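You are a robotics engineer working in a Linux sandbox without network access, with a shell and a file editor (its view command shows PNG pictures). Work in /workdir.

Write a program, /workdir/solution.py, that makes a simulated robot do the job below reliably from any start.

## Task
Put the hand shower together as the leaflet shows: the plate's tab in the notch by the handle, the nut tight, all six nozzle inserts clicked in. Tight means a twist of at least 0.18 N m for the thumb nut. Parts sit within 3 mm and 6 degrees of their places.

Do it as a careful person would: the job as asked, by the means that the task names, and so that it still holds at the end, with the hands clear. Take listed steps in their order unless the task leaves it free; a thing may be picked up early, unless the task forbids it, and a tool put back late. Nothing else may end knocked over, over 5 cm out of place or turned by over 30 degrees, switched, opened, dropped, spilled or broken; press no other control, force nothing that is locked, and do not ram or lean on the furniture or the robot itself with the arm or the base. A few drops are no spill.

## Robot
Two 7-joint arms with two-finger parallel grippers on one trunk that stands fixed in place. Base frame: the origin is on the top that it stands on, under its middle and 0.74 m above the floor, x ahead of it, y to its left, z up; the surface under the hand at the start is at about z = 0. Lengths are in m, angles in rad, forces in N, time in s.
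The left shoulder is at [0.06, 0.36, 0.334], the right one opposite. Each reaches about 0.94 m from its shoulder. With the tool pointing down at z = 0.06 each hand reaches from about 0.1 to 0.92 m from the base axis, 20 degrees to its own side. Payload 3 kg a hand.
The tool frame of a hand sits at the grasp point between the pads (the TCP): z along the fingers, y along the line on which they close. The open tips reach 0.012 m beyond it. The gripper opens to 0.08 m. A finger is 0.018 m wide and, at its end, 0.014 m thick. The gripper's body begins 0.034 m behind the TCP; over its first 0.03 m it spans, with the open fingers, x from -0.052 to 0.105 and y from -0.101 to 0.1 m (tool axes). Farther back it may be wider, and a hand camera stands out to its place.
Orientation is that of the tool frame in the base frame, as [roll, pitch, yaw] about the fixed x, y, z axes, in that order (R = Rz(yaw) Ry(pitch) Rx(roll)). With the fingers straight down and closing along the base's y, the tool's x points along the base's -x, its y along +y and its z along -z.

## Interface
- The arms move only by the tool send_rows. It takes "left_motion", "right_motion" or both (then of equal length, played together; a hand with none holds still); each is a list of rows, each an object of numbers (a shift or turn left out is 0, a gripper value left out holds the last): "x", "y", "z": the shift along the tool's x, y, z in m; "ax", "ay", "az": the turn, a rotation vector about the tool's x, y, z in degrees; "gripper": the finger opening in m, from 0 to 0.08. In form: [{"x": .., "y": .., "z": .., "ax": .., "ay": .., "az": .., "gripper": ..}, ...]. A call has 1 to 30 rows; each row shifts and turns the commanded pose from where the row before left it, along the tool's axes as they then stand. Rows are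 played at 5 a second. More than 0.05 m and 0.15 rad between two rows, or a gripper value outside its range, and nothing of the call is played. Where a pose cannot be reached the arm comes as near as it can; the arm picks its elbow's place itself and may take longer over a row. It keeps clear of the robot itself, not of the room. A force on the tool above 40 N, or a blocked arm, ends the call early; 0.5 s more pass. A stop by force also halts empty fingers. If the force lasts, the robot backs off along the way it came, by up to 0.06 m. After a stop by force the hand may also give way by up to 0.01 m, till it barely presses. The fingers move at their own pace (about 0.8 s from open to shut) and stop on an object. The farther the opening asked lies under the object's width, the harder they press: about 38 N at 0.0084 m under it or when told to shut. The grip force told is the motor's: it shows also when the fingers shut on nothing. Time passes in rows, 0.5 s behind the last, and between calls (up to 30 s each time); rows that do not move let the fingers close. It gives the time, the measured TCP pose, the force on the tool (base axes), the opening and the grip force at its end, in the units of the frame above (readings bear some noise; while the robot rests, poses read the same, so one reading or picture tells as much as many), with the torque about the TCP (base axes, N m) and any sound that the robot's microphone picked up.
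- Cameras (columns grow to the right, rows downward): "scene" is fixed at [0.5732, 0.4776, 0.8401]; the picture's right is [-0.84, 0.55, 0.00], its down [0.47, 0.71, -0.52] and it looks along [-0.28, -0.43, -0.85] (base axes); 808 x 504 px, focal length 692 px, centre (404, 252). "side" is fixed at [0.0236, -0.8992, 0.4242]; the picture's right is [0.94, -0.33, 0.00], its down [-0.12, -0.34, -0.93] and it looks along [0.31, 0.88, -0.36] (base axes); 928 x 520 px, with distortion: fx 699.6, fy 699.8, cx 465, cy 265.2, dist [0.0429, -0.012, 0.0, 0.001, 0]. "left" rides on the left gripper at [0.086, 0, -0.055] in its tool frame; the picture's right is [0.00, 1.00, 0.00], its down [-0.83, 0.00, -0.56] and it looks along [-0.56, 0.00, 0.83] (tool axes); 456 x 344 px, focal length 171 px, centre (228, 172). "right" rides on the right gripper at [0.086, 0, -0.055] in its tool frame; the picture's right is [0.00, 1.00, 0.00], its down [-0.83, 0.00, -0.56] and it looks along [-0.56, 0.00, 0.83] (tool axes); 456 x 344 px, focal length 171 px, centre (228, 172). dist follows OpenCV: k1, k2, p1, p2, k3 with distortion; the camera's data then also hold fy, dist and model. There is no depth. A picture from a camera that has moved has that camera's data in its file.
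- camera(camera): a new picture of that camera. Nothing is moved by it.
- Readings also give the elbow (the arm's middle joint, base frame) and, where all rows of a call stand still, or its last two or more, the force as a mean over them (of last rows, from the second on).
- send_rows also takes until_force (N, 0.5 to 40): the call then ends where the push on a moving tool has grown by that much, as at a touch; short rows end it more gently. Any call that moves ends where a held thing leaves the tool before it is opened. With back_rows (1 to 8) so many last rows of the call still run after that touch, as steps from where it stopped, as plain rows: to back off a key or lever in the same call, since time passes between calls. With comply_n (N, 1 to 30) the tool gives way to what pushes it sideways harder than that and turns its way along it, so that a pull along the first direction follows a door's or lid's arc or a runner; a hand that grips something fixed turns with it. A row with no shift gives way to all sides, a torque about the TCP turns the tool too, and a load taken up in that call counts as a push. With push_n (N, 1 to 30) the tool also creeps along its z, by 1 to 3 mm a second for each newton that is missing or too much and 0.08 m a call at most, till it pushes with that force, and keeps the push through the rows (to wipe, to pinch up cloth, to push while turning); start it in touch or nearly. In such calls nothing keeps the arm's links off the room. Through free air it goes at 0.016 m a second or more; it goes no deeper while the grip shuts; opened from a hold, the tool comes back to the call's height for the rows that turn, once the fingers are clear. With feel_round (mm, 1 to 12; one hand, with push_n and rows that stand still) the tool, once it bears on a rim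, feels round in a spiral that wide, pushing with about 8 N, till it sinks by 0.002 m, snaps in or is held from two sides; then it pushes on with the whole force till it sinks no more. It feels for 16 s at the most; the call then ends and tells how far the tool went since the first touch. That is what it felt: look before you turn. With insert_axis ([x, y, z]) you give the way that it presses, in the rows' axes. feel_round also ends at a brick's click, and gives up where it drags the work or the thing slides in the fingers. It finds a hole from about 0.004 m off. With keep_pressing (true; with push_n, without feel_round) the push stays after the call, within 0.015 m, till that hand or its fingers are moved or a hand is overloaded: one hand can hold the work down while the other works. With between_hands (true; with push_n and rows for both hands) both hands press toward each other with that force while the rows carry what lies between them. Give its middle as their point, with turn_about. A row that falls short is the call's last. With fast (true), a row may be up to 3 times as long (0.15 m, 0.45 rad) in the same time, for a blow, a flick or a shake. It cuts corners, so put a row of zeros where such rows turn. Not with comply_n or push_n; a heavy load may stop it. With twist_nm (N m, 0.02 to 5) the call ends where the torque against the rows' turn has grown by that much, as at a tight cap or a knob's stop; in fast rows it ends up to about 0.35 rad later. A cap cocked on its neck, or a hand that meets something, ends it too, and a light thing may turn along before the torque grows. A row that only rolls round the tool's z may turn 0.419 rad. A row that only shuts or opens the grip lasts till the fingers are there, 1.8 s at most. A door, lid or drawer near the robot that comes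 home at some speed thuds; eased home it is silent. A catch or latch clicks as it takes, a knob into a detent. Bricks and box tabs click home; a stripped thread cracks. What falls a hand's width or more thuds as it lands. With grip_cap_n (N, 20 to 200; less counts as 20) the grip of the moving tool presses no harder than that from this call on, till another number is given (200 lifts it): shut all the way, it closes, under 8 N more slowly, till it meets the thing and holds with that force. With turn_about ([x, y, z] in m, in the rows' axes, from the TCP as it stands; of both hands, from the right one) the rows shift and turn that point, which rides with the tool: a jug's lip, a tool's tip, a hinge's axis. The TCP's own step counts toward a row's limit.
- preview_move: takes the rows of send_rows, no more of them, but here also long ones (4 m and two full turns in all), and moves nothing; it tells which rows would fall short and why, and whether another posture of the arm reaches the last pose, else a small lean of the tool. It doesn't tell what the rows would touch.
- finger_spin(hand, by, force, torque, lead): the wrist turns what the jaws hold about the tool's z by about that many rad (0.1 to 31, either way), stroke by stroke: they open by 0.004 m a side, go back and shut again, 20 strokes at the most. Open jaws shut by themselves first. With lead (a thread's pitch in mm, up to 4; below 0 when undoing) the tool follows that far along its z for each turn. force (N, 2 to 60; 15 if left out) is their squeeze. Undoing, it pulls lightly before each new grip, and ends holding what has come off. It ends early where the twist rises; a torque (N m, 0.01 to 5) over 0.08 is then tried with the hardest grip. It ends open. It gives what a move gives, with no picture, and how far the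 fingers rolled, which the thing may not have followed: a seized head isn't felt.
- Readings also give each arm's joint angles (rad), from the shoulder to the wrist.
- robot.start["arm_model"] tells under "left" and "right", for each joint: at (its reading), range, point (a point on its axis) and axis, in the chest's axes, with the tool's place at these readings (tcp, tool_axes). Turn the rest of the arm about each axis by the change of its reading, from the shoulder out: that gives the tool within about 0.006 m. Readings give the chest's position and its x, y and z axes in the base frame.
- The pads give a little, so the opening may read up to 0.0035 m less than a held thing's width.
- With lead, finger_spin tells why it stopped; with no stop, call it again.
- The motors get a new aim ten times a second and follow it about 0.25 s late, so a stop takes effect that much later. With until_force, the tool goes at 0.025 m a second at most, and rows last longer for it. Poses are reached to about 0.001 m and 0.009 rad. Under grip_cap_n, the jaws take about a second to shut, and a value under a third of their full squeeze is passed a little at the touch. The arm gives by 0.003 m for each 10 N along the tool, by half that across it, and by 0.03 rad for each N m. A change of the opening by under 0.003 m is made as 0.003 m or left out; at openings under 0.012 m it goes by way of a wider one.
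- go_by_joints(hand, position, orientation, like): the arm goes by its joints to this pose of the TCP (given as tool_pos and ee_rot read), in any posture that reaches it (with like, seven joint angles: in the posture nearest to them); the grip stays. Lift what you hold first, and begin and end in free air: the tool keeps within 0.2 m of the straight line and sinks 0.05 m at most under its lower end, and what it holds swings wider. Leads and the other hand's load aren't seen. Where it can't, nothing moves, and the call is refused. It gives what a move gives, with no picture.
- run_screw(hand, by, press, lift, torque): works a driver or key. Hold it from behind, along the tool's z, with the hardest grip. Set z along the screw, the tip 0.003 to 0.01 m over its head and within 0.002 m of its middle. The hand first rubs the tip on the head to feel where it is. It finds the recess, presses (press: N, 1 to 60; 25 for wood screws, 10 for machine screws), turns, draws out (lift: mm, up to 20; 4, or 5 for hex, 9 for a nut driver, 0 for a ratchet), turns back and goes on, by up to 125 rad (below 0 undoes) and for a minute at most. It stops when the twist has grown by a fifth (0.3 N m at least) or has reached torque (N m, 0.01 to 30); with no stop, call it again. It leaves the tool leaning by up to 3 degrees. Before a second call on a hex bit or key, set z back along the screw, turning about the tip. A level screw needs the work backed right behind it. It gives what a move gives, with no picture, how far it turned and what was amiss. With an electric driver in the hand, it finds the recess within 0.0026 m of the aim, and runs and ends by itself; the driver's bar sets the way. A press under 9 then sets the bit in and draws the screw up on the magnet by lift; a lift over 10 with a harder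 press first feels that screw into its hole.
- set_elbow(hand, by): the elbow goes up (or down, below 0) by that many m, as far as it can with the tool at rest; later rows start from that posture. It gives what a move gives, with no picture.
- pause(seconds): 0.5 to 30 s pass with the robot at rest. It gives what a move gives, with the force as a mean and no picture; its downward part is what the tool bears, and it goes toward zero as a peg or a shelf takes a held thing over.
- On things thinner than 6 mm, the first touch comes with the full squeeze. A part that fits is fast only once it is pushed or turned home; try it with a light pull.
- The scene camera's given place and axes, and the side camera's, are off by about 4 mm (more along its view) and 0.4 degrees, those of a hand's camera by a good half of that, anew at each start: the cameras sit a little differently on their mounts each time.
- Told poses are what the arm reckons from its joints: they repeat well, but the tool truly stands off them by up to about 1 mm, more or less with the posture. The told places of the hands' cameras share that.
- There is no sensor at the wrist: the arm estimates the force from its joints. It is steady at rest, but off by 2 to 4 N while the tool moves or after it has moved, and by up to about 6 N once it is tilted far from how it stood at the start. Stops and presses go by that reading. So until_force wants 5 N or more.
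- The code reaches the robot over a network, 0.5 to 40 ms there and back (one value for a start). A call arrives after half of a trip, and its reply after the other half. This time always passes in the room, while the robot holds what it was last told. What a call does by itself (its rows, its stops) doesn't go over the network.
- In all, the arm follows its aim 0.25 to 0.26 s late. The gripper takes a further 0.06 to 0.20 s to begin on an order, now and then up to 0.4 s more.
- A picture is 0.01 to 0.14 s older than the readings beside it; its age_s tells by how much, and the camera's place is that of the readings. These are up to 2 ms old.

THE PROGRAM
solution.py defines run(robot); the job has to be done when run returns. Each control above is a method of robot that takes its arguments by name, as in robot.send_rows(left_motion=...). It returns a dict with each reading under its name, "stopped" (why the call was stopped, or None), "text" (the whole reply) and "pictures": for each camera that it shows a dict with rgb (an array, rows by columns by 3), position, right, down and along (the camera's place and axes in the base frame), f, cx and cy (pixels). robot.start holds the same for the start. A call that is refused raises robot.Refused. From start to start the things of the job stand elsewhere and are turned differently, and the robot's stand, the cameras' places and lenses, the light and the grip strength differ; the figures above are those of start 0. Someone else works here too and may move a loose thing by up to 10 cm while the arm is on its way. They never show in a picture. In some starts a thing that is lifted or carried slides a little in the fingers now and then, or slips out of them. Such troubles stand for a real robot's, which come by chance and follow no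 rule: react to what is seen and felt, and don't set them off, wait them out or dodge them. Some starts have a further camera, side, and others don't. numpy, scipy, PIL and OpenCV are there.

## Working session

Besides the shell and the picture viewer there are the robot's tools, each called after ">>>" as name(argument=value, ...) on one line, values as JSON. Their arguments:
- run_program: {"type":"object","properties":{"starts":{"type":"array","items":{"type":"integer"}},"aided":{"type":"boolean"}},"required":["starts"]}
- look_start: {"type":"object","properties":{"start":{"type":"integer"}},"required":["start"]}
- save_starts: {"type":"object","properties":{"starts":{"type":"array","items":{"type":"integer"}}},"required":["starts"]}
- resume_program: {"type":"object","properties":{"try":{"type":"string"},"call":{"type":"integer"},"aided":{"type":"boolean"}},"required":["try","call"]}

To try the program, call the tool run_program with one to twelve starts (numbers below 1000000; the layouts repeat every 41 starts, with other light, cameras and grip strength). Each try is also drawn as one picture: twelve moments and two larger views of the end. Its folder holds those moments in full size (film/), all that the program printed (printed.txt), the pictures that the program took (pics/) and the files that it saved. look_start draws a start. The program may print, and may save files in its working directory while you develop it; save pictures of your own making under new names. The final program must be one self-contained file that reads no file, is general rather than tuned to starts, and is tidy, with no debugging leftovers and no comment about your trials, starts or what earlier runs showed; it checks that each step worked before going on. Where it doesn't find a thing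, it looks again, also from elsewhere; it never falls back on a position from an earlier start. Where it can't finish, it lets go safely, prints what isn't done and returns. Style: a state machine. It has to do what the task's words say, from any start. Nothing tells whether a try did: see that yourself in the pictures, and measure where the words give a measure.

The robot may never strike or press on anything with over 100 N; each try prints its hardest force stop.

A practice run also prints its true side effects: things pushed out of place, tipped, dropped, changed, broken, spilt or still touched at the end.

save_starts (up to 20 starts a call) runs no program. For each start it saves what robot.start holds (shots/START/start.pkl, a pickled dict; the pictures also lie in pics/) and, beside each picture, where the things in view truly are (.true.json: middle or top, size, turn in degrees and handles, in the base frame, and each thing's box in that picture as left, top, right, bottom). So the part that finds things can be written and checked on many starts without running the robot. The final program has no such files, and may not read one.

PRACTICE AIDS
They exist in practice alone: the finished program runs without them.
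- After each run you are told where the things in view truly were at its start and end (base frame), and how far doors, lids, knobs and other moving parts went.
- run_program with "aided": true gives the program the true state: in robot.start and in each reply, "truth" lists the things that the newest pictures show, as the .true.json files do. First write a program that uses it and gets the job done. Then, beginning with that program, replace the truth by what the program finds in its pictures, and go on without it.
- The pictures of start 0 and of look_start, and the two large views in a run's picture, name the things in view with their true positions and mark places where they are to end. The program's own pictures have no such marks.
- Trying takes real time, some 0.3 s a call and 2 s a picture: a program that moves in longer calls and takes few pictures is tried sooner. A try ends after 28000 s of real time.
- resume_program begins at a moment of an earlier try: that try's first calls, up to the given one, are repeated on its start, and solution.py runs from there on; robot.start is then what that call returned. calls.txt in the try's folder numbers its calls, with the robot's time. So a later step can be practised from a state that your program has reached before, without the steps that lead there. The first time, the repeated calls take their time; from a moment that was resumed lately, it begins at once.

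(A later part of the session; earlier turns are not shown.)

```bash
cd /workdir && sed -n 1290,1672p solution.py
```

```text
        arm.open(NUT.width + 0.009)
        self.prepare(leave_out='head')
        heading = self.enter(self.fit_route(), self.fit_headings())
        self.see_head()
        grip = raised(grasp_pose(NUT, self.seat_point(), heading), 0.004)
        arm.move(raised(grip, 0.03), 0.0006)
        if arm.feel(grip) or not arm.shut(NUT.width):
            raise Setback('no grip on the thumb nut')
        return self.screw_down

    def finish(self):
        self.park()
        print('The hand shower is put together.')

    def give_up(self):
        if self.arm.load:
            self.attempt(self.lay_down)
        if self.arm.load:
            self.attempt(lambda: self.arm.feel((at_height(self.arm.pose[0], 0.016), self.arm.pose[1]), 6))
        for self.arm in (self.arm, self.other_arm):
            self.attempt(self.arm.let_go)
            self.attempt(self.park)
        print('Not done:', ', '.join(part.name for part in self.to_fit) or 'parking the arms')

    # -- moving

    @property
    def other_arm(self):
        return self.right if self.arm is self.left else self.left

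    @staticmethod
    def attempt(action):
        try:
            return action()
        except Setback as setback:
            print(setback)

    def hand_work_to(self, arm):
        if arm is not self.arm:
            self.park()
            self.arm = arm
        arm.draw_back()
        return arm

    def roll_back(self, start):
        """Open from the nut and roll back to the start of the stroke, which is counted."""
        angle = gap(start, self.arm.pose)[1]
        self.arm.open(NUT.width + 0.009, then=[{'az': -np.degrees(angle) / 7}] * 7)
        self.nut_turns += angle / (2 * np.pi)

    def bears_twist(self, start, rows):
        """Whether the nut, firmly gripped and slowly turned, stops the hand within so many rows."""
        stopped = self.arm.shut(NUT.width, 30) and self.arm.play([{'az': 2}] * rows, twist_nm=NUT_TORQUE)['stopped']
        self.roll_back(start)
        return stopped

    def body_solids(self):
        if not self.head:
            return []
        point, yaw = self.head
        return [Post(point, 0.056, 0, 0.035 if PLATE in self.to_fit else 0.05), Post(point, 0.017, 0, 0.06),
                Box(at_height(point + 0.13 * ray(yaw), 0.016), (0.075, 0.014, 0.016), turn(2, yaw))]

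    def filled_holes(self):
        point, yaw = self.head
        return [point + HOLE_CIRCLE * ray(yaw + angle) for angle in HOLE_ANGLES[:6 - len(self.empty_holes)]]

    def known_inserts(self):
        """Columns round the inserts that are fitted or wait their turn."""
        points = self.filled_holes() + [place.point for place in self.places[INSERT]]
        return [Post(point, 0.013, -1, 1) for point in points]

    def head_solids(self):
        """The body in more detail, with the parts that are fitted to it, all a little smaller than they are."""
        point = self.head.point
        fitted = [(part, point) for part in (DISC, ROTOR, PLATE, RING, NUT) if part not in self.to_fit]
        fitted += [(INSERT, hole) for hole in self.filled_holes()]
        solids = [Post(point, 0.005, 0, 0.056), Post(point, 0.05, 0, 0.012), Post(point, 0.056, 0, 0.035, 0.0505)]
        solids += [post for part, axis in fitted for post in posts(part, at_height(axis, part.seat))]
        handle = self.body_solids()[-1]
        return [post._replace(radius=post.radius - 0.002, top=post.top - 0.001) for post in solids] + [handle]

    def loose_solids(self, leave_out=None):
        """The parts that wait their turn, and the inserts' board."""
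        solids = [post for part, places in self.places.items() if part is not leave_out
                  for place in places for post in posts(part, place.point)]
        return solids + [self.board] if self.board and leave_out is not INSERT else solids

    def room_solids(self):
        return FIXTURES + far_solids(self.leaflet) + self.other_arm.planner.base

    def prepare(self, leave_out=None, also=()):
        """Tell the planner of the arm at work what is in the way now."""
        arm, other = self.arm, self.other_arm
        obstacles = self.room_solids() + self.loose_solids(leave_out) + list(also)
        if leave_out != 'head':
            obstacles += self.body_solids()
        centres, radii = other.planner.balls(other.q[None])
        arm.planner.obstacles, arm.planner.other_arm = obstacles, (centres[0], radii)
        arm.planner.opening, arm.planner.load_radius = arm.width, arm.load.radius if arm.load else 0

    def ranked(self, route, choices):
        """(cost, choice, first posture) for the choices whose route the arm can follow."""
        choices = list(choices)
        found = self.arm.planner.rank([route(choice) for choice in choices], self.arm.q)
        return [(cost, choices[k], q) for k, (cost, q) in found.items()]

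    def enter(self, route, choices=None, options=None):
        """Travel to the start of the easiest route; after setbacks, others get their turn."""
        options = options or self.ranked(route, choices)
        chance = self.random.uniform(0, 0.3 * min(self.setbacks, 5), len(options))
        for k in np.argsort([option[0] for option in options] + chance)[:4]:
            _, choice, q = options[k]
            first, *rest = route(choice)
            try:
                self.arm.travel(first, q)
            except OutOfReach:
                continue
            if not rest or self.arm.reaches(rest):
                return choice
        raise OutOfReach(f'the {self.arm.hand} arm finds no way there')

    def enter_first(self, routes):
        """Travel to the start of the first of these routes that has a choice in reach; gives its poses."""
        for route, choices in routes:
            with suppress(OutOfReach):
                return route(self.enter(route, choices))
        raise OutOfReach(f'the {self.arm.hand} arm finds no way there')

    def park(self):
        """Take the hand aside, and turn the arm's shoulder away from where the other arm works."""
        self.prepare(also=[Post(self.arm.planner.shoulder * (3, 0.72, 1), 0.045, 0.28, 0.39)])
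        self.enter(lambda heading: [(PARKING[self.arm.hand], pointing_down(heading))], HEADINGS)

    def upright_grasps(self):
        """The ways to take the part from straight above. The plate has to end with its tab at the handle."""
        part, place = self.part, self.places[self.part][0]
        self.arm.open(part.width + 0.02)
        self.prepare(leave_out=part)
        grasps = self.ranked(grasp_route(part, place.point), [(heading, 0.0) for heading in HEADINGS])
        if part is not PLATE or not grasps:
            return grasps
        self.prepare(leave_out='head')
        turned = [heading + self.head.yaw - place.yaw for _, (heading, _), _ in grasps]
        onward = self.arm.planner.rank([self.fit_route()(heading) for heading in turned], self.arm.q)
        return [(grasps[k][0] + cost, *grasps[k][1:]) for k, (cost, _) in onward.items()]

    def fit_route(self):
        """For a heading: the pose to look at the head from, and the way down to the part's seat."""
        def route(heading):
            seat = grasp_pose(self.part, self.seat_point(), heading)
            look = view_pose(self.head.point, heading, *((0.18, 0.1) if self.part is PLATE else (0.15, 0.15)))
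            poses = [look, raised(seat, 0.065 - self.part.seat), seat]
            if self.part is NUT:
                poses += [(seat[0], pointing_down(heading + swing)) for swing in (0.5, -0.6, -1.8, -3.0)]
            return poses
        return route

    def fit_headings(self):
        """The plate's tab has to meet the notch; by an insert, the fingers have room only along the rim."""
        if self.part is PLATE:
            return [self.head.yaw - self.in_hand.yaw]
        if self.part is INSERT:
            return self.head.yaw + HOLE_ANGLES[self.empty_holes[0]] + np.array([0, np.pi])
        return HEADINGS

    def take(self, grasps):
        """Grasp the present part after a close look at it, and lift it; gives that view and the part's place."""
        arm, part, expected = self.arm, self.part, self.places[self.part][0]
        self.prepare(leave_out=part)
        choice = self.enter(grasp_route(part, expected.point), options=grasps)
        view = arm.look()
        place = sight(view, part.shape, expected, 0.025)
        if not place:
            self.places[part].pop(0)
            raise Setback(f'the {part.name} is no longer there')
        self.places[part][0] = place
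        if apart(place.point, expected.point) > 0.012:
            raise Setback(f'the {part.name} has moved')
        self.grasp(grasp_route(part, place.point)(choice), place)
        self.places[part].pop(0)
        return view, place

    def go_over_stray(self, lie, to_turn):
        """Travel to the best route to a dropped part for which one of the arms has room; gives that route."""
        part, self.tries = self.part, self.tries + 1
        for arm in (self.arm, self.other_arm):
            self.hand_work_to(arm).open(part.width + (0.02 if part is PLATE else 0.008))
            self.prepare(leave_out='head', also=self.head_solids())
            routes = plate_routes(lie) if part is PLATE else stray_routes(part, lie, to_turn, self.tries)
            with suppress(OutOfReach):
                return self.enter_first(routes)
        raise OutOfReach(f'there is no room for the fingers by the {part.name}')

    def grasp(self, route, place, within=0.0025):
        arm, part, (_, near, grasp) = self.arm, self.part, route
        heading, lean = heading_and_lean(grasp[1])
        arm.move(near, 0.0006)
        arm.feel(grasp)
        point, axes = arm.pose
        if gap(arm.pose, grasp)[0] > within:
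            raise Setback(f'the fingers do not get round the {part.name}')
        if not arm.shut(part.width):
            raise Setback(f'no grip on the {part.name}: the fingers are {arm.width:.3f} apart')
        arm.load, arm.clicked, self.tries, self.vain_searches = part, False, 0, 0
        self.in_hand = Hold((place.point - point) @ axes * (1, 0, 1), place.yaw - heading, lean)
        self.attempt(arm.lift)
        self.attempt(arm.draw_back)     # in case the part has slipped out on the way up

    def free_spot(self):
        """A spot on the table that is easy to reach, with room all round."""
        self.prepare()
        near = WORK_SPOT + ((0.06, -0.24, 0) if self.part is INSERT else (0.08, 0.08, 0))
        spots = grid(near, 0.16, 0.02)
        room = np.min([obstacle.distance(spots + 0.005 * UP) for obstacle in self.arm.planner.obstacles], axis=0)
        return spots[np.argmax(np.minimum(room, self.part.radius + 0.06) - 0.1 * np.linalg.norm(spots - near, axis=1))]

    def lay_down(self, *best_headings):
        """Put the load on the free spot; gives its place there."""
        arm, spot = self.arm, self.free_spot()
        ways = product(self.in_hand.lean * np.array([1, 0.7, 0]), (*best_headings, HEADINGS))
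        down = self.enter_first((grasp_route(None, spot), product(headings, [lean])) for lean, headings in ways)[-1]
        arm.move(raised(down, 0.028))
        arm.feel(raised(down, 0.001), 6, step=0.002)
        self.strays = [spot]
        arm.let_go()
        return Place(spot, heading_and_lean(down[1])[0] + self.in_hand.yaw)

    def line_up(self):
        """Bring the load just over its seat after a look at the head; gives the tool's pose at the seat."""
        arm, part = self.arm, self.part
        self.prepare(leave_out='head')
        heading = self.enter(self.fit_route(), self.fit_headings())
        yaw_before = self.head.yaw
        self.see_head()
        axes = pointing_down(heading + self.head.yaw - yaw_before)
        seat = self.seat_point() - axes @ self.in_hand.point, axes
        arm.move(raised(seat, 0.072 - part.seat))
        arm.move(raised(seat, part.entry + 0.009 - part.seat), 0.0003)
        return seat

    def lower_to(self, seat, within):
        """Lower the load to its seat; where it catches on the way, feel round for the opening."""
        arm = self.arm
        for attempt in range(3):
            if attempt < 2:
                arm.feel(raised(seat, -0.003), 8)
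            else:
                arm.play([{}] * 3, push_n=8, feel_round=3)
            if arm.clicked or arm.pose[0][2] < seat[0][2] + within:
                return
        raise Setback(f'the {self.part.name} does not go down')

    # -- looking

    def head_shape(self, with_part=False):
        """How the head looks now, or once the present part is in its place."""
        if PLATE in self.to_fit[with_part:]:
            return BODY_SHAPE
        if self.part is PLATE:
            return plate_shape(0.04, self.empty_holes, HANDLE, STUD)
        return plate_shape(0.04, self.empty_holes[with_part and self.part is INSERT:], HANDLE)

    def seat_point(self):
        point = at_height(self.head.point, self.part.seat)
        if self.part is INSERT:
            return point + HOLE_CIRCLE * ray(self.head.yaw + HOLE_ANGLES[self.empty_holes[0]])
        return point

    def look_at(self, point, height, slant, headings=HEADINGS):
        self.prepare()
        self.enter(lambda heading: [view_pose(point, heading, height, slant)], headings)
        return self.arm.look()

    def looks_at(self, point, height, slant, heading_sets, most):
        """Views of a point, one for each set of headings that is in reach."""
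        views = []
        for headings in heading_sets:
            if len(views) < most:
                with suppress(OutOfReach):
                    views.append(self.look_at(point, height, slant, headings))
        return views

    def looks_round(self, point, height):
        """Views of a point from two to four sides; by the arm's base or a wall, from higher and farther off."""
        outward, sides = ray(bearing(point - self.arm.planner.shoulder)), HEADINGS.reshape(4, -1)[:, :4]
        for out in (0, 0.04, -0.04, 0.08, -0.08):
            views = self.looks_at(point + out * outward, height + abs(out), 0.55, sides, most=4)
            if len(views) > 1:
                return views
        return []

    def survey(self, parts=(), spots=None, widely=False):
        """Look over this arm's side of the table; after setbacks, from other places and directions."""
        views, spread = [], min(self.setbacks, 3)
        for spot in spots or SURVEY_SPOTS[self.arm.hand] + OUTER_SPOTS[self.arm.hand] * widely:
            spot = at_height(spot[:2] + spread * self.random.uniform(-0.025, 0.025, 2), 0)
            across = np.pi / 2 + spread * self.random.uniform(-0.3, 0.3) + np.array([0, np.pi, 0.4, np.pi - 0.4])
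            views += self.looks_at(spot, 0.22, 0.1 if self.arm.load is PLATE else 0.4, [across, HEADINGS], most=1)
        known = self.body_solids() + (self.room_solids() if self.leaflet else [])
        for part in parts:
            self.places[part] = scan(views, part.shape, INSERT_FOOT * (part is INSERT), self.to_fit.count(part), known)
        if len(self.places[INSERT]) >= 5:
            self.board = find_board(self.places[INSERT])
        return views

    def search(self, part):
        """Whether the part's place is known, after a new survey if need be."""
        if not self.places[part]:
            self.survey([part])
        if not self.places[part]:
            self.set_back(f'the {part.name} is not in sight')
        return bool(self.places[part])

    def find_stray(self):
        """Views of the dropped part from all round, and how it lies: on the table, the board or the head."""
        part, found = self.part, []
        bases = [Post(arm.planner.shoulder, 0.12, 0, 0.1) for arm in (self.left, self.right)]
        known = self.room_solids() + bases + self.known_inserts()
        if not self.strays:
            views = self.survey(widely=self.vain_searches > 1)
            places = scan(views, blob(part), most=3, keep_off=known + self.body_solids())
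            points = [place.point for place in places if apart(place.point, self.head.point) > 0.06]
            self.strays = sorted(points + [self.head.point], key=lambda point: apart(point, self.lost_at))
        while self.strays and not any(lie.score > 0.8 for _, lie in found):
            near, reach = self.strays.pop(0), 0.03
            on_head = apart(near, self.head.point) <= 0.06
            if on_head:
                view = self.attempt(self.find_head)
                near, reach = self.head.point, 0.075
                if part is PLATE and view and view.match(DISC.shape.marks[:1], at_height(near, DISC.seat)) > 0.8:
                    known.append(Post(near, 0.04, 0, 1))    # the disc shows, so the plate is not over it
            views = self.looks_round(near, 0.045 + reach + part.radius)
            solids = self.head_solids() + self.loose_solids()
            if views:
                found.append((views, how_it_lies(views, part, near, reach, solids, keep_off=known)))
            if views and on_head and part is NUT:
                off_plate = [Post(near, 0.026, 0, 1), Post(near, 1, -1, 0.04)]
                lie = how_it_lies(views, NUT_ON_PLATE, near, 0.06, solids, keep_off=off_plate)
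                found += [(views, lie)] * int(lie.score > 0.78)
        views, lie = max(found, key=lambda fit: fit[1].score, default=([], None))
        self.strays = [at_height(lie.middle, 0)] if lie and lie.score > 0.8 else []
        last_resort = lie and self.vain_searches > 3 and apart(lie.middle, self.head.point) < 0.08
        enough = 0.78 if part is NUT and not last_resort else 0.68      # much else is as grey as the nut
        return views, lie if lie and lie.score > enough else None

    def see_head(self):
        """Measure the head from where the hand is; if it has moved, plans for its old place are void."""
        head = sight(self.arm.look(), self.head_shape(), self.head, 0.015)
        if not head:
            self.find_head()
            raise Setback('the shower head has moved')
        self.head = head

    def find_head(self, *other_shapes):
        """Look at the head from close by, after a search if it is not where it was; gives the view."""
        shapes = [*other_shapes, self.head_shape()]
        nearby = [self.head.point + (0, y, 0) for y in (-0.09, 0, 0.09)]
        for spots in (None, nearby, SURVEY_SPOTS[self.arm.hand]):
            views = self.survey(spots=spots) if spots else []
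            guess = next((place for shape in shapes for place in scan(views, shape)), self.head)
            view = self.look_at(guess.point, *((0.18, 0.1) if self.arm.load is PLATE else (0.14, 0.2)))
            for shape in shapes:
                head = sight(view, shape, guess, 0.015)
                if head:
                    self.head = head
                    return view
        raise Setback('the shower head is not in sight')

    def calibrate(self, shape, place):
        """Find how the camera sits on the hand from views all round the face plate; gives its place."""
        arm, views = self.arm, []
        for heading, height in ((np.pi, 0.25), (1.0, 0.12), (np.pi, 0.1), (-1.0, 0.12)):
            views.append(self.look_at(place.point, height, 0.25, heading + np.array([0, -0.3, 0.3, -0.6, 0.6])))
            seen = sight(views[-1], shape, place, 0.02)
            if not seen:
                raise Setback('the face plate is no longer there')
            arm.mount, place = fit_mount(views, shape, [place] * (len(views) - 1) + [seen])
        return place


def run(robot):
    Job(robot).run()
```

>>> run_program(starts=[224,225,226,227,228,229,230,231,232,233,234,235])

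```text
start 224: the program ran to its end; ended at 733 s after 523 calls; force stops 0; side effects: none; picture: runs/072_start224/film.png
truly, at the start (base frame, m): shower body middle [0.21, -0.292, 0.028], turned -102.0 degrees; flow disc middle [0.191, -0.048, 0.005], turned -58.0 degrees; rotor middle [0.118, 0.016, 0.006], turned -119.0 degrees; face plate middle [0.332, -0.015, 0.01], turned -92.0 degrees; spray ring middle [0.238, 0.157, 0.004], turned -62.0 degrees; nozzle insert middle [0.349, -0.425, 0.015], turned -90.0 degrees; nozzle insert middle [0.349, -0.48, 0.015], turned -90.0 degrees; nozzle insert middle [0.349, -0.535, 0.015], turned -90.0 degrees; nozzle insert middle [0.401, -0.425, 0.015], turned -90.0 degrees; nozzle insert middle [0.401, -0.48, 0.015], turned -90.0 degrees; nozzle insert middle [0.401, -0.535, 0.015], turned -90.0 degrees; thumb nut middle [0.218, -0.518, 0.006], turned -88.0 degrees; leaflet middle [0.562, -0.292, 0.133], turned -97.0 degrees
truly, at the end (base frame, m): shower body middle [0.288, 0.036, 0.028], turned -101.0 degrees; flow disc middle [0.302, 0.108, 0.017], turned -27.0 degrees; rotor middle [0.302, 0.108, 0.027], turned -135.0 degrees; face plate middle [0.301, 0.104, 0.04], turned -101.0 degrees; spray ring middle [0.302, 0.108, 0.044], turned 178.0 degrees; nozzle insert middle [0.314, 0.072, 0.041], turned 77.0 degrees; nozzle insert middle [0.265, 0.115, 0.041], turned 49.0 degrees; nozzle insert middle [0.327, 0.137, 0.041], turned -142.0 degrees; nozzle insert middle [0.339, 0.101, 0.041], turned -100.0 degrees; nozzle insert middle [0.277, 0.079, 0.041], turned -55.0 degrees; nozzle insert middle [0.289, 0.144, 0.041], turned 35.0 degrees; thumb nut middle [0.301, 0.108, 0.055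], turned 152.0 degrees; leaflet middle [0.562, -0.292, 0.133], turned -97.0 degrees
flow disc fitted
rotor fitted
face plate fitted
spray ring fitted
thumb nut fitted
nozzle insert fitted
nozzle insert fitted
put_in_hole: the nozzle insert left the fingers
the nozzle insert is not in its place
the nozzle insert lay tilted by 0 degrees
nozzle insert fitted
nozzle insert fitted
nozzle insert fitted
nozzle insert fitted
The hand shower is put together.

start 225: the program ran to its end; ended at 650 s after 494 calls; force stops 0; side effects: none; picture: runs/072_start225/film.png
truly, at the start (base frame, m): shower body middle [0.22, -0.237, 0.028], turned -70.0 degrees; flow disc middle [0.102, -0.009, 0.005], turned -71.0 degrees; rotor middle [0.181, 0.059, 0.006], turned -62.0 degrees; face plate middle [0.346, 0.036, 0.01], turned -76.0 degrees; spray ring middle [0.392, 0.197, 0.004], turned -69.0 degrees; nozzle insert middle [0.349, -0.325, 0.015], turned -90.0 degrees; nozzle insert middle [0.349, -0.38, 0.015], turned -90.0 degrees; nozzle insert middle [0.349, -0.435, 0.015], turned -90.0 degrees; nozzle insert middle [0.401, -0.325, 0.015], turned -90.0 degrees; nozzle insert middle [0.401, -0.38, 0.015], turned -90.0 degrees; nozzle insert middle [0.401, -0.435, 0.015], turned -90.0 degrees; thumb nut middle [0.253, -0.489, 0.006], turned -58.0 degrees; leaflet middle [0.573, -0.11, 0.133], turned -100.0 degrees
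truly, at the end (base frame, m): shower body middle [0.279, 0.043, 0.028], turned -108.0 degrees; flow disc middle [0.302, 0.112, 0.017], turned -141.0 degrees; rotor middle [0.302, 0.112, 0.027], turned -86.0 degrees; face plate middle [0.301, 0.109, 0.04], turned -108.0 degrees; spray ring middle [0.302, 0.113, 0.044], turned -115.0 degrees; nozzle insert middle [0.338, 0.101, 0.041], turned -153.0 degrees; nozzle insert middle [0.294, 0.15, 0.041], turned -167.0 degrees; nozzle insert middle [0.274, 0.087, 0.041], turned 133.0 degrees; nozzle insert middle [0.33, 0.138, 0.041], turned -77.0 degrees; nozzle insert middle [0.31, 0.075, 0.041], turned -44.0 degrees; nozzle insert middle [0.266, 0.124, 0.041], turned 41.0 degrees; thumb nut middle [0.302, 0.112, 0.055], turned -79.0 degrees
flow disc fitted
rotor fitted
face plate fitted
spray ring fitted
thumb nut fitted
nozzle insert fitted
nozzle insert fitted
nozzle insert fitted
nozzle insert fitted
nozzle insert fitted
nozzle insert fitted
The hand shower is put together.

start 226: the program ran to its end; ended at 639 s after 488 calls; force stops 0; side effects: none; picture: runs/072_start226/film.png
truly, at the start (base frame, m): shower body middle [0.228, -0.238, 0.028], turned -84.0 degrees; flow disc middle [0.123, -0.022, 0.005], turned -78.0 degrees; rotor middle [0.182, 0.131, 0.006], turned -124.0 degrees; face plate middle [0.35, 0.065, 0.01], turned -65.0 degrees; spray ring middle [0.276, 0.228, 0.004], turned -127.0 degrees; nozzle insert middle [0.349, -0.325, 0.015], turned -90.0 degrees; nozzle insert middle [0.349, -0.38, 0.015], turned -90.0 degrees; nozzle insert middle [0.349, -0.435, 0.015], turned -90.0 degrees; nozzle insert middle [0.401, -0.325, 0.015], turned -90.0 degrees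; nozzle insert middle [0.401, -0.38, 0.015], turned -90.0 degrees; nozzle insert middle [0.401, -0.435, 0.015], turned -90.0 degrees; thumb nut middle [0.171, -0.459, 0.006], turned -79.0 degrees; leaflet middle [0.555, -0.091, 0.133], turned -87.0 degrees
truly, at the end (base frame, m): shower body middle [0.279, 0.042, 0.028], turned -107.0 degrees; flow disc middle [0.3, 0.112, 0.017], turned -86.0 degrees; rotor middle [0.3, 0.112, 0.027], turned 2.0 degrees; face plate middle [0.299, 0.109, 0.04], turned -107.0 degrees; spray ring middle [0.3, 0.113, 0.044], turned 6.0 degrees; nozzle insert middle [0.291, 0.149, 0.041], turned 179.0 degrees; nozzle insert middle [0.337, 0.101, 0.041], turned -107.0 degrees; nozzle insert middle [0.273, 0.086, 0.041], turned 74.0 degrees; nozzle insert middle [0.264, 0.123, 0.041], turned -64.0 degrees; nozzle insert middle [0.328, 0.138, 0.041], turned 29.0 degrees; nozzle insert middle [0.309, 0.075, 0.041], turned -63.0 degrees; thumb nut middle [0.3, 0.112, 0.055], turned -106.0 degrees
flow disc fitted
rotor fitted
face plate fitted
spray ring fitted
thumb nut fitted
nozzle insert fitted
nozzle insert fitted
nozzle insert fitted
nozzle insert fitted
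nozzle insert fitted
nozzle insert fitted
The hand shower is put together.

start 227: the program ran to its end; ended at 583 s after 435 calls; force stops 0; side effects: none; picture: runs/072_start227/film.png
truly, at the start (base frame, m): shower body middle [0.19, -0.191, 0.028], turned -96.0 degrees; flow disc middle [0.161, 0.045, 0.005], turned -130.0 degrees; rotor middle [0.173, 0.146, 0.006], turned -91.0 degrees; face plate middle [0.35, -0.003, 0.01], turned -71.0 degrees; spray ring middle [0.296, 0.161, 0.004], turned -75.0 degrees; nozzle insert middle [0.349, -0.325, 0.015], turned -90.0 degrees; nozzle insert middle [0.349, -0.38, 0.015], turned -90.0 degrees; nozzle insert middle [0.349, -0.435, 0.015], turned -90.0 degrees; nozzle insert middle [0.401, -0.325, 0.015], turned -90.0 degrees; nozzle insert middle [0.401, -0.38, 0.015], turned -90.0 degrees; nozzle insert middle [0.401, -0.435, 0.015], turned -90.0 degrees; thumb nut middle [0.186, -0.366, 0.006], turned -73.0 degrees; leaflet middle [0.571, -0.022, 0.133], turned -82.0 degrees
truly, at the end (base frame, m): shower body middle [0.271, 0.041, 0.028], turned -109.0 degrees; face plate middle [0.294, 0.107, 0.04], turned -109.0 degrees; spray ring middle [0.296, 0.11, 0.044], turned -154.0 degrees; nozzle insert middle [0.324, 0.135, 0.041], turned 118.0 degrees; nozzle insert middle [0.302, 0.073, 0.041], turned 101.0 degrees; nozzle insert middle [0.259, 0.122, 0.041], turned -123.0 degrees; nozzle insert middle [0.288, 0.147, 0.041], turned -34.0 degrees; nozzle insert middle [0.331, 0.098, 0.041], turned -19.0 degrees; nozzle insert middle [0.266, 0.085, 0.041], turned -63.0 degrees; thumb nut middle [0.295, 0.11, 0.055], turned 157.0 degrees
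flow disc fitted
rotor fitted
face plate fitted
spray ring fitted
thumb nut fitted
nozzle insert fitted
nozzle insert fitted
nozzle insert fitted
nozzle insert fitted
nozzle insert fitted
nozzle insert fitted
The hand shower is put together.

start 228: the program ran to its end; ended at 848 s after 645 calls; force stops 0; side effects: none; picture: runs/072_start228/film.png
truly, at the start (base frame, m): shower body middle [0.258, -0.279, 0.028], turned -102.0 degrees; flow disc middle [0.405, -0.136, 0.005], turned -112.0 degrees; rotor middle [0.226, 0.035, 0.006], turned -96.0 degrees; face plate middle [0.396, 0.045, 0.01], turned -83.0 degrees; spray ring middle [0.181, 0.103, 0.004], turned -54.0 degrees; nozzle insert middle [0.399, -0.375, 0.015], turned -90.0 degrees; nozzle insert middle [0.399, -0.43, 0.015], turned -90.0 degrees; nozzle insert middle [0.399, -0.485, 0.015], turned -90.0 degrees; nozzle insert middle [0.451, -0.375, 0.015], turned -90.0 degrees; nozzle insert middle [0.451, -0.43, 0.015], turned -90.0 degrees; nozzle insert middle [0.451, -0.485, 0.015], turned -90.0 degrees; thumb nut middle [0.281, -0.516, 0.006], turned -111.0 degrees; leaflet middle [0.613, -0.199, 0.133], turned -94.0 degrees
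truly, at the end (base frame, m): shower body middle [0.298, 0.037, 0.028], turned -94.0 degrees; flow disc middle [0.304, 0.11, 0.017], turned -120.0 degrees; rotor middle [0.303, 0.11, 0.027], turned 169.0 degrees; face plate middle [0.304, 0.107, 0.04], turned -95.0 degrees; spray ring middle [0.304, 0.111, 0.044], turned -101.0 degrees; nozzle insert middle [0.32, 0.076, 0.041], turned -8.0 degrees; nozzle insert middle [0.266, 0.114, 0.041], turned -80.0 degrees; nozzle insert middle [0.326, 0.142, 0.041], turned -79.0 degrees; nozzle insert middle [0.342, 0.108, 0.041], turned 72.0 degrees; nozzle insert middle [0.282, 0.079, 0.041], turned -20.0 degrees; nozzle insert middle [0.288, 0.145, 0.041], turned 15.0 degrees; thumb nut middle [0.303, 0.11, 0.055], turned 178.0 degrees
flow disc fitted
put_on_stud: the rotor left the fingers
the rotor is not in its place
the rotor lay tilted by 90 degrees
the rotor lay tilted by 90 degrees
pick: no grip on the rotor: the fingers are 0.000 apart
pick: the rotor is no longer there
put_on_stud: the rotor left the fingers
the rotor is not in its place
the rotor lay tilted by 90 degrees
the rotor lay tilted by 90 degrees
rotor fitted
face plate fitted
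spray ring fitted
thumb nut fitted
nozzle insert fitted
nozzle insert fitted
nozzle insert fitted
nozzle insert fitted
nozzle insert fitted
nozzle insert fitted
The hand shower is put together.

start 229: the program ran to its end; ended at 669 s after 475 calls; force stops 0; side effects: none; picture: runs/072_start229/film.png
truly, at the start (base frame, m): shower body middle [0.197, -0.231, 0.028], turned -97.0 degrees; flow disc middle [0.19, -0.021, 0.005], turned -111.0 degrees; rotor middle [0.097, 0.011, 0.006], turned -67.0 degrees; face plate middle [0.348, 0.005, 0.01], turned -83.0 degrees; spray ring middle [0.171, 0.17, 0.004], turned -102.0 degrees; nozzle insert middle [0.349, -0.375, 0.015], turned -90.0 degrees; nozzle insert middle [0.349, -0.43, 0.015], turned -90.0 degrees; nozzle insert middle [0.349, -0.485, 0.015], turned -90.0 degrees; nozzle insert middle [0.401, -0.375, 0.015], turned -90.0 degrees; nozzle insert middle [0.401, -0.43, 0.015], turned -90.0 degrees; nozzle insert middle [0.401, -0.485, 0.015], turned -90.0 degrees; thumb nut middle [0.135, -0.475, 0.006], turned -88.0 degrees; leaflet middle [0.58, -0.04, 0.133], turned -79.0 degrees
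truly, at the end (base frame, m): shower body middle [0.278, 0.036, 0.028], turned -110.0 degrees; flow disc middle [0.303, 0.105, 0.017], turned -109.0 degrees; face plate middle [0.302, 0.102, 0.04], turned -109.0 degrees; spray ring middle [0.303, 0.106, 0.044], turned 48.0 degrees; nozzle insert middle [0.339, 0.092, 0.041], turned -110.0 degrees; nozzle insert middle [0.311, 0.068, 0.041], turned 114.0 degrees; nozzle insert middle [0.297, 0.142, 0.041], turned -45.0 degrees; nozzle insert middle [0.333, 0.13, 0.041], turned -19.0 degrees; nozzle insert middle [0.275, 0.08, 0.041], turned -84.0 degrees; nozzle insert middle [0.268, 0.118, 0.041], turned 56.0 degrees; thumb nut middle [0.303, 0.105, 0.055], turned -158.0 degrees
flow disc fitted
rotor fitted
face plate fitted
spray ring fitted
thumb nut fitted
nozzle insert fitted
nozzle insert fitted
nozzle insert fitted
nozzle insert fitted
nozzle insert fitted
nozzle insert fitted
The hand shower is put together.

start 230: the program ran to its end; ended at 874 s after 646 calls; force stops 0; side effects: none; picture: runs/072_start230/film.png
truly, at the start (base frame, m): shower body middle [0.245, -0.287, 0.028], turned -99.0 degrees; flow disc middle [0.209, -0.099, 0.005], turned -100.0 degrees; rotor middle [0.311, 0.051, 0.006], turned -66.0 degrees; face plate middle [0.346, -0.062, 0.01], turned -81.0 degrees; spray ring middle [0.221, 0.038, 0.004], turned -60.0 degrees; nozzle insert middle [0.349, -0.425, 0.015], turned -90.0 degrees; nozzle insert middle [0.349, -0.48, 0.015], turned -90.0 degrees; nozzle insert middle [0.349, -0.535, 0.015], turned -90.0 degrees; nozzle insert middle [0.401, -0.425, 0.015], turned -90.0 degrees; nozzle insert middle [0.401, -0.48, 0.015], turned -90.0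 degrees; nozzle insert middle [0.401, -0.535, 0.015], turned -90.0 degrees; thumb nut middle [0.108, -0.515, 0.006], turned -62.0 degrees; leaflet middle [0.559, -0.243, 0.133], turned -95.0 degrees
truly, at the end (base frame, m): shower body middle [0.29, 0.041, 0.028], turned -99.0 degrees; flow disc middle [0.301, 0.113, 0.017], turned -99.0 degrees; rotor middle [0.301, 0.112, 0.027], turned -62.0 degrees; face plate middle [0.3, 0.109, 0.04], turned -98.0 degrees; spray ring middle [0.301, 0.113, 0.044], turned -107.0 degrees; nozzle insert middle [0.263, 0.118, 0.041], turned -131.0 degrees; nozzle insert middle [0.324, 0.143, 0.041], turned -95.0 degrees; nozzle insert middle [0.315, 0.077, 0.041], turned -9.0 degrees; nozzle insert middle [0.277, 0.083, 0.041], turned -52.0 degrees; nozzle insert middle [0.287, 0.148, 0.041], turned -23.0 degrees; nozzle insert middle [0.338, 0.107, 0.041], turned 70.0 degrees; thumb nut middle [0.301, 0.113, 0.055], turned -94.0 degrees
flow disc fitted
rotor fitted
the face plate left the fingers
the face plate is not in its place
face plate fitted
spray ring fitted
set_down: the thumb nut left the fingers
the thumb nut is not in its place
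turn_over: the thumb nut left the fingers
the thumb nut is not in its place
the thumb nut lay tilted by 30 degrees
the thumb nut lay upside down
thumb nut fitted
nozzle insert fitted
nozzle insert fitted
nozzle insert fitted
nozzle insert fitted
nozzle insert fitted
nozzle insert fitted
The hand shower is put together.

start 231: the program ran to its end; ended at 533 s after 418 calls; force stops 0; side effects: none; picture: runs/072_start231/film.png
truly, at the start (base frame, m): shower body middle [0.223, -0.307, 0.028], turned -88.0 degrees; flow disc middle [0.177, -0.118, 0.005], turned -105.0 degrees; rotor middle [0.185, 0.05, 0.006], turned -53.0 degrees; face plate middle [0.393, -0.088, 0.01], turned -34.0 degrees; spray ring middle [0.215, 0.118, 0.004], turned -115.0 degrees; nozzle insert middle [0.349, -0.425, 0.015], turned -90.0 degrees; nozzle insert middle [0.349, -0.48, 0.015], turned -90.0 degrees; nozzle insert middle [0.349, -0.535, 0.015], turned -90.0 degrees; nozzle insert middle [0.401, -0.425, 0.015], turned -90.0 degrees; nozzle insert middle [0.401, -0.48, 0.015], turned -90.0 degrees; nozzle insert middle [0.401, -0.535, 0.015], turned -90.0 degrees; thumb nut middle [0.125, -0.463, 0.006], turned -75.0 degrees; leaflet middle [0.613, -0.099, 0.133], turned -89.0 degrees
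truly, at the end (base frame, m): shower body middle [0.288, 0.039, 0.028], turned -96.0 degrees; flow disc middle [0.297, 0.112, 0.017], turned -98.0 degrees; rotor middle [0.297, 0.111, 0.027], turned -108.0 degrees; face plate middle [0.296, 0.108, 0.04], turned -96.0 degrees; spray ring middle [0.297, 0.112, 0.044], turned 110.0 degrees; nozzle insert middle [0.312, 0.077, 0.041], turned 114.0 degrees; nozzle insert middle [0.259, 0.116, 0.041], turned 24.0 degrees; nozzle insert middle [0.319, 0.143, 0.041], turned -5.0 degrees; nozzle insert middle [0.334, 0.108, 0.041], turned -96.0 degrees; nozzle insert middle [0.274, 0.081, 0.041], turned -66.0 degrees; nozzle insert middle [0.281, 0.147, 0.041], turned 24.0 degrees; thumb nut middle [0.296, 0.111, 0.055], turned -116.0 degrees
flow disc fitted
rotor fitted
face plate fitted
spray ring fitted
thumb nut fitted
nozzle insert fitted
nozzle insert fitted
nozzle insert fitted
nozzle insert fitted
nozzle insert fitted
nozzle insert fitted
The hand shower is put together.

start 232: the program ran to its end; ended at 787 s after 564 calls; force stops 0; side effects: none; picture: runs/072_start232/film.png
truly, at the start (base frame, m): shower body middle [0.208, -0.148, 0.028], turned -66.0 degrees; flow disc middle [0.25, 0.041, 0.005], turned -85.0 degrees; rotor middle [0.234, 0.231, 0.006], turned -74.0 degrees; face plate middle [0.339, 0.154, 0.01], turned -85.0 degrees; spray ring middle [0.266, 0.309, 0.004], turned -93.0 degrees; nozzle insert middle [0.349, -0.225, 0.015], turned -90.0 degrees; nozzle insert middle [0.349, -0.28, 0.015], turned -90.0 degrees; nozzle insert middle [0.349, -0.335, 0.015], turned -90.0 degrees; nozzle insert middle [0.401, -0.225, 0.015], turned -90.0 degrees; nozzle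 insert middle [0.401, -0.28, 0.015], turned -90.0 degrees; nozzle insert middle [0.401, -0.335, 0.015], turned -90.0 degrees; thumb nut middle [0.255, -0.341, 0.006], turned -76.0 degrees; leaflet middle [0.58, 0.049, 0.133], turned -85.0 degrees
truly, at the end (base frame, m): shower body middle [0.269, 0.043, 0.028], turned -117.0 degrees; flow disc middle [0.302, 0.108, 0.017], turned 180.0 degrees; rotor middle [0.302, 0.108, 0.027], turned 55.0 degrees; face plate middle [0.301, 0.105, 0.04], turned -118.0 degrees; spray ring middle [0.303, 0.108, 0.044], turned -34.0 degrees; nozzle insert middle [0.335, 0.128, 0.041], turned -133.0 degrees; nozzle insert middle [0.304, 0.07, 0.041], turned -178.0 degrees; nozzle insert middle [0.269, 0.126, 0.041], turned -132.0 degrees; nozzle insert middle [0.301, 0.146, 0.041], turned -28.0 degrees; nozzle insert middle [0.336, 0.09, 0.041], turned -13.0 degrees; nozzle insert middle [0.27, 0.088, 0.04], turned -14.0 degrees; thumb nut middle [0.302, 0.108, 0.055], turned 141.0 degrees
flow disc fitted
rotor fitted
face plate fitted
pick: no grip on the spray ring: the fingers are 0.000 apart
pick: the spray ring is no longer there
the spray ring is not in sight
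spray ring fitted
thumb nut fitted
nozzle insert fitted
nozzle insert fitted
nozzle insert fitted
nozzle insert fitted
nozzle insert fitted
nozzle insert fitted
The hand shower is put together.

start 233: the program ran to its end; ended at 678 s after 507 calls; force stops 0; side effects: none; picture: runs/072_start233/film.png
truly, at the start (base frame, m): shower body middle [0.246, -0.316, 0.028], turned -95.0 degrees; flow disc middle [0.138, -0.076, 0.005], turned -115.0 degrees; rotor middle [0.249, -0.118, 0.006], turned -128.0 degrees; face plate middle [0.349, -0.033, 0.01], turned -100.0 degrees; spray ring middle [0.168, 0.09, 0.004], turned -117.0 degrees; nozzle insert middle [0.349, -0.425, 0.015], turned -90.0 degrees; nozzle insert middle [0.349, -0.48, 0.015], turned -90.0 degrees; nozzle insert middle [0.349, -0.535, 0.015], turned -90.0 degrees; nozzle insert middle [0.401, -0.425, 0.015], turned -90.0 degrees; nozzle insert middle [0.401, -0.48, 0.015], turned -90.0 degrees; nozzle insert middle [0.401, -0.535, 0.015], turned -90.0 degrees; thumb nut middle [0.115, -0.481, 0.006], turned -87.0 degrees; leaflet middle [0.564, -0.234, 0.133], turned -84.0 degrees
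truly, at the end (base frame, m): shower body middle [0.3, 0.041, 0.028], turned -95.0 degrees; rotor middle [0.306, 0.114, 0.027], turned -115.0 degrees; face plate middle [0.306, 0.111, 0.04], turned -96.0 degrees; spray ring middle [0.307, 0.115, 0.044], turned 137.0 degrees; nozzle insert middle [0.269, 0.118, 0.041], turned -95.0 degrees; nozzle insert middle [0.329, 0.145, 0.041], turned -81.0 degrees; nozzle insert middle [0.322, 0.08, 0.041], turned 9.0 degrees; nozzle insert middle [0.284, 0.084, 0.041], turned 40.0 degrees; nozzle insert middle [0.291, 0.149, 0.041], turned 14.0 degrees; nozzle insert middle [0.344, 0.111, 0.041], turned 70.0 degrees; thumb nut middle [0.306, 0.114, 0.055], turned 143.0 degrees
flow disc fitted
rotor fitted
pick: no grip on the face plate: the fingers are 0.000 apart
pick: the face plate is no longer there
face plate fitted
spray ring fitted
thumb nut fitted
nozzle insert fitted
nozzle insert fitted
nozzle insert fitted
nozzle insert fitted
nozzle insert fitted
nozzle insert fitted
The hand shower is put together.

start 234: the program ran to its end; ended at 608 s after 469 calls; force stops 0; side effects: none; picture: runs/072_start234/film.png
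truly, at the start (base frame, m): shower body middle [0.307, -0.302, 0.028], turned -91.0 degrees; flow disc middle [0.325, -0.112, 0.005], turned -71.0 degrees; rotor middle [0.161, 0.087, 0.006], turned -103.0 degrees; face plate middle [0.395, 0.033, 0.01], turned -70.0 degrees; spray ring middle [0.232, 0.05, 0.004], turned -51.0 degrees; nozzle insert middle [0.399, -0.375, 0.015], turned -90.0 degrees; nozzle insert middle [0.399, -0.43, 0.015], turned -90.0 degrees; nozzle insert middle [0.399, -0.485, 0.015], turned -90.0 degrees; nozzle insert middle [0.451, -0.375, 0.015], turned -90.0 degrees; nozzle insert middle [0.451, -0.43, 0.015], turned -90.0 degrees; nozzle insert middle [0.451, -0.485, 0.015], turned -90.0 degrees; thumb nut middle [0.18, -0.413, 0.006], turned -123.0 degrees; leaflet middle [0.62, -0.094, 0.133], turned -80.0 degrees
truly, at the end (base frame, m): shower body middle [0.303, 0.036, 0.028], turned -89.0 degrees; flow disc middle [0.302, 0.109, 0.017], turned -70.0 degrees; rotor middle [0.302, 0.109, 0.027], turned 169.0 degrees; face plate middle [0.302, 0.106, 0.04], turned -89.0 degrees; spray ring middle [0.302, 0.11, 0.044], turned 103.0 degrees; nozzle insert middle [0.322, 0.077, 0.041], turned -14.0 degrees; nozzle insert middle [0.284, 0.076, 0.041], turned 28.0 degrees; nozzle insert middle [0.282, 0.142, 0.041], turned 17.0 degrees; nozzle insert middle [0.32, 0.143, 0.041], turned -104.0 degrees; nozzle insert middle [0.34, 0.11, 0.041], turned 58.0 degrees; nozzle insert middle [0.264, 0.108, 0.041], turned 76.0 degrees; thumb nut middle [0.302, 0.109, 0.055], turned -166.0 degrees
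flow disc fitted
rotor fitted
face plate fitted
put_on_stud: the spray ring left the fingers
the spray ring is not in its place
spray ring fitted
lift_out: the right arm finds no way there
thumb nut fitted
nozzle insert fitted
nozzle insert fitted
nozzle insert fitted
nozzle insert fitted
nozzle insert fitted
nozzle insert fitted
The hand shower is put together.

start 235: the program ran to its end; ended at 631 s after 478 calls; force stops 0; side effects: none; picture: runs/072_start235/film.png
truly, at the start (base frame, m): shower body middle [0.197, -0.095, 0.028], turned -84.0 degrees; flow disc middle [0.209, 0.144, 0.005], turned -97.0 degrees; rotor middle [0.077, 0.098, 0.006], turned -117.0 degrees; face plate middle [0.364, 0.154, 0.01], turned -31.0 degrees; spray ring middle [0.207, 0.264, 0.004], turned -117.0 degrees; nozzle insert middle [0.349, -0.225, 0.015], turned -90.0 degrees; nozzle insert middle [0.349, -0.28, 0.015], turned -90.0 degrees; nozzle insert middle [0.349, -0.335, 0.015], turned -90.0 degrees; nozzle insert middle [0.401, -0.225, 0.015], turned -90.0 degrees; nozzle insert middle [0.401, -0.28, 0.015], turned -90.0 degrees; nozzle insert middle [0.401, -0.335, 0.015], turned -90.0 degrees; thumb nut middle [0.257, -0.306, 0.006], turned -70.0 degrees; leaflet middle [0.595, -0.089, 0.133], turned -90.0 degrees
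truly, at the end (base frame, m): shower body middle [0.262, 0.053, 0.028], turned -124.0 degrees; flow disc middle [0.303, 0.113, 0.017], turned -47.0 degrees; rotor middle [0.303, 0.114, 0.027], turned -67.0 degrees; face plate middle [0.301, 0.111, 0.04], turned -124.0 degrees; spray ring middle [0.303, 0.115, 0.044], turned -26.0 degrees; nozzle insert middle [0.301, 0.076, 0.041], turned 71.0 degrees; nozzle insert middle [0.271, 0.135, 0.041], turned -155.0 degrees; nozzle insert middle [0.337, 0.131, 0.041], turned 102.0 degrees; nozzle insert middle [0.335, 0.093, 0.041], turned -19.0 degrees; nozzle insert middle [0.269, 0.097, 0.041], turned 11.0 degrees; nozzle insert middle [0.306, 0.152, 0.041], turned -4.0 degrees; thumb nut middle [0.303, 0.114, 0.055], turned 72.0 degrees
flow disc fitted
rotor fitted
face plate fitted
spray ring fitted
thumb nut fitted
nozzle insert fitted
nozzle insert fitted
nozzle insert fitted
nozzle insert fitted
nozzle insert fitted
nozzle insert fitted
The hand shower is put together.
```

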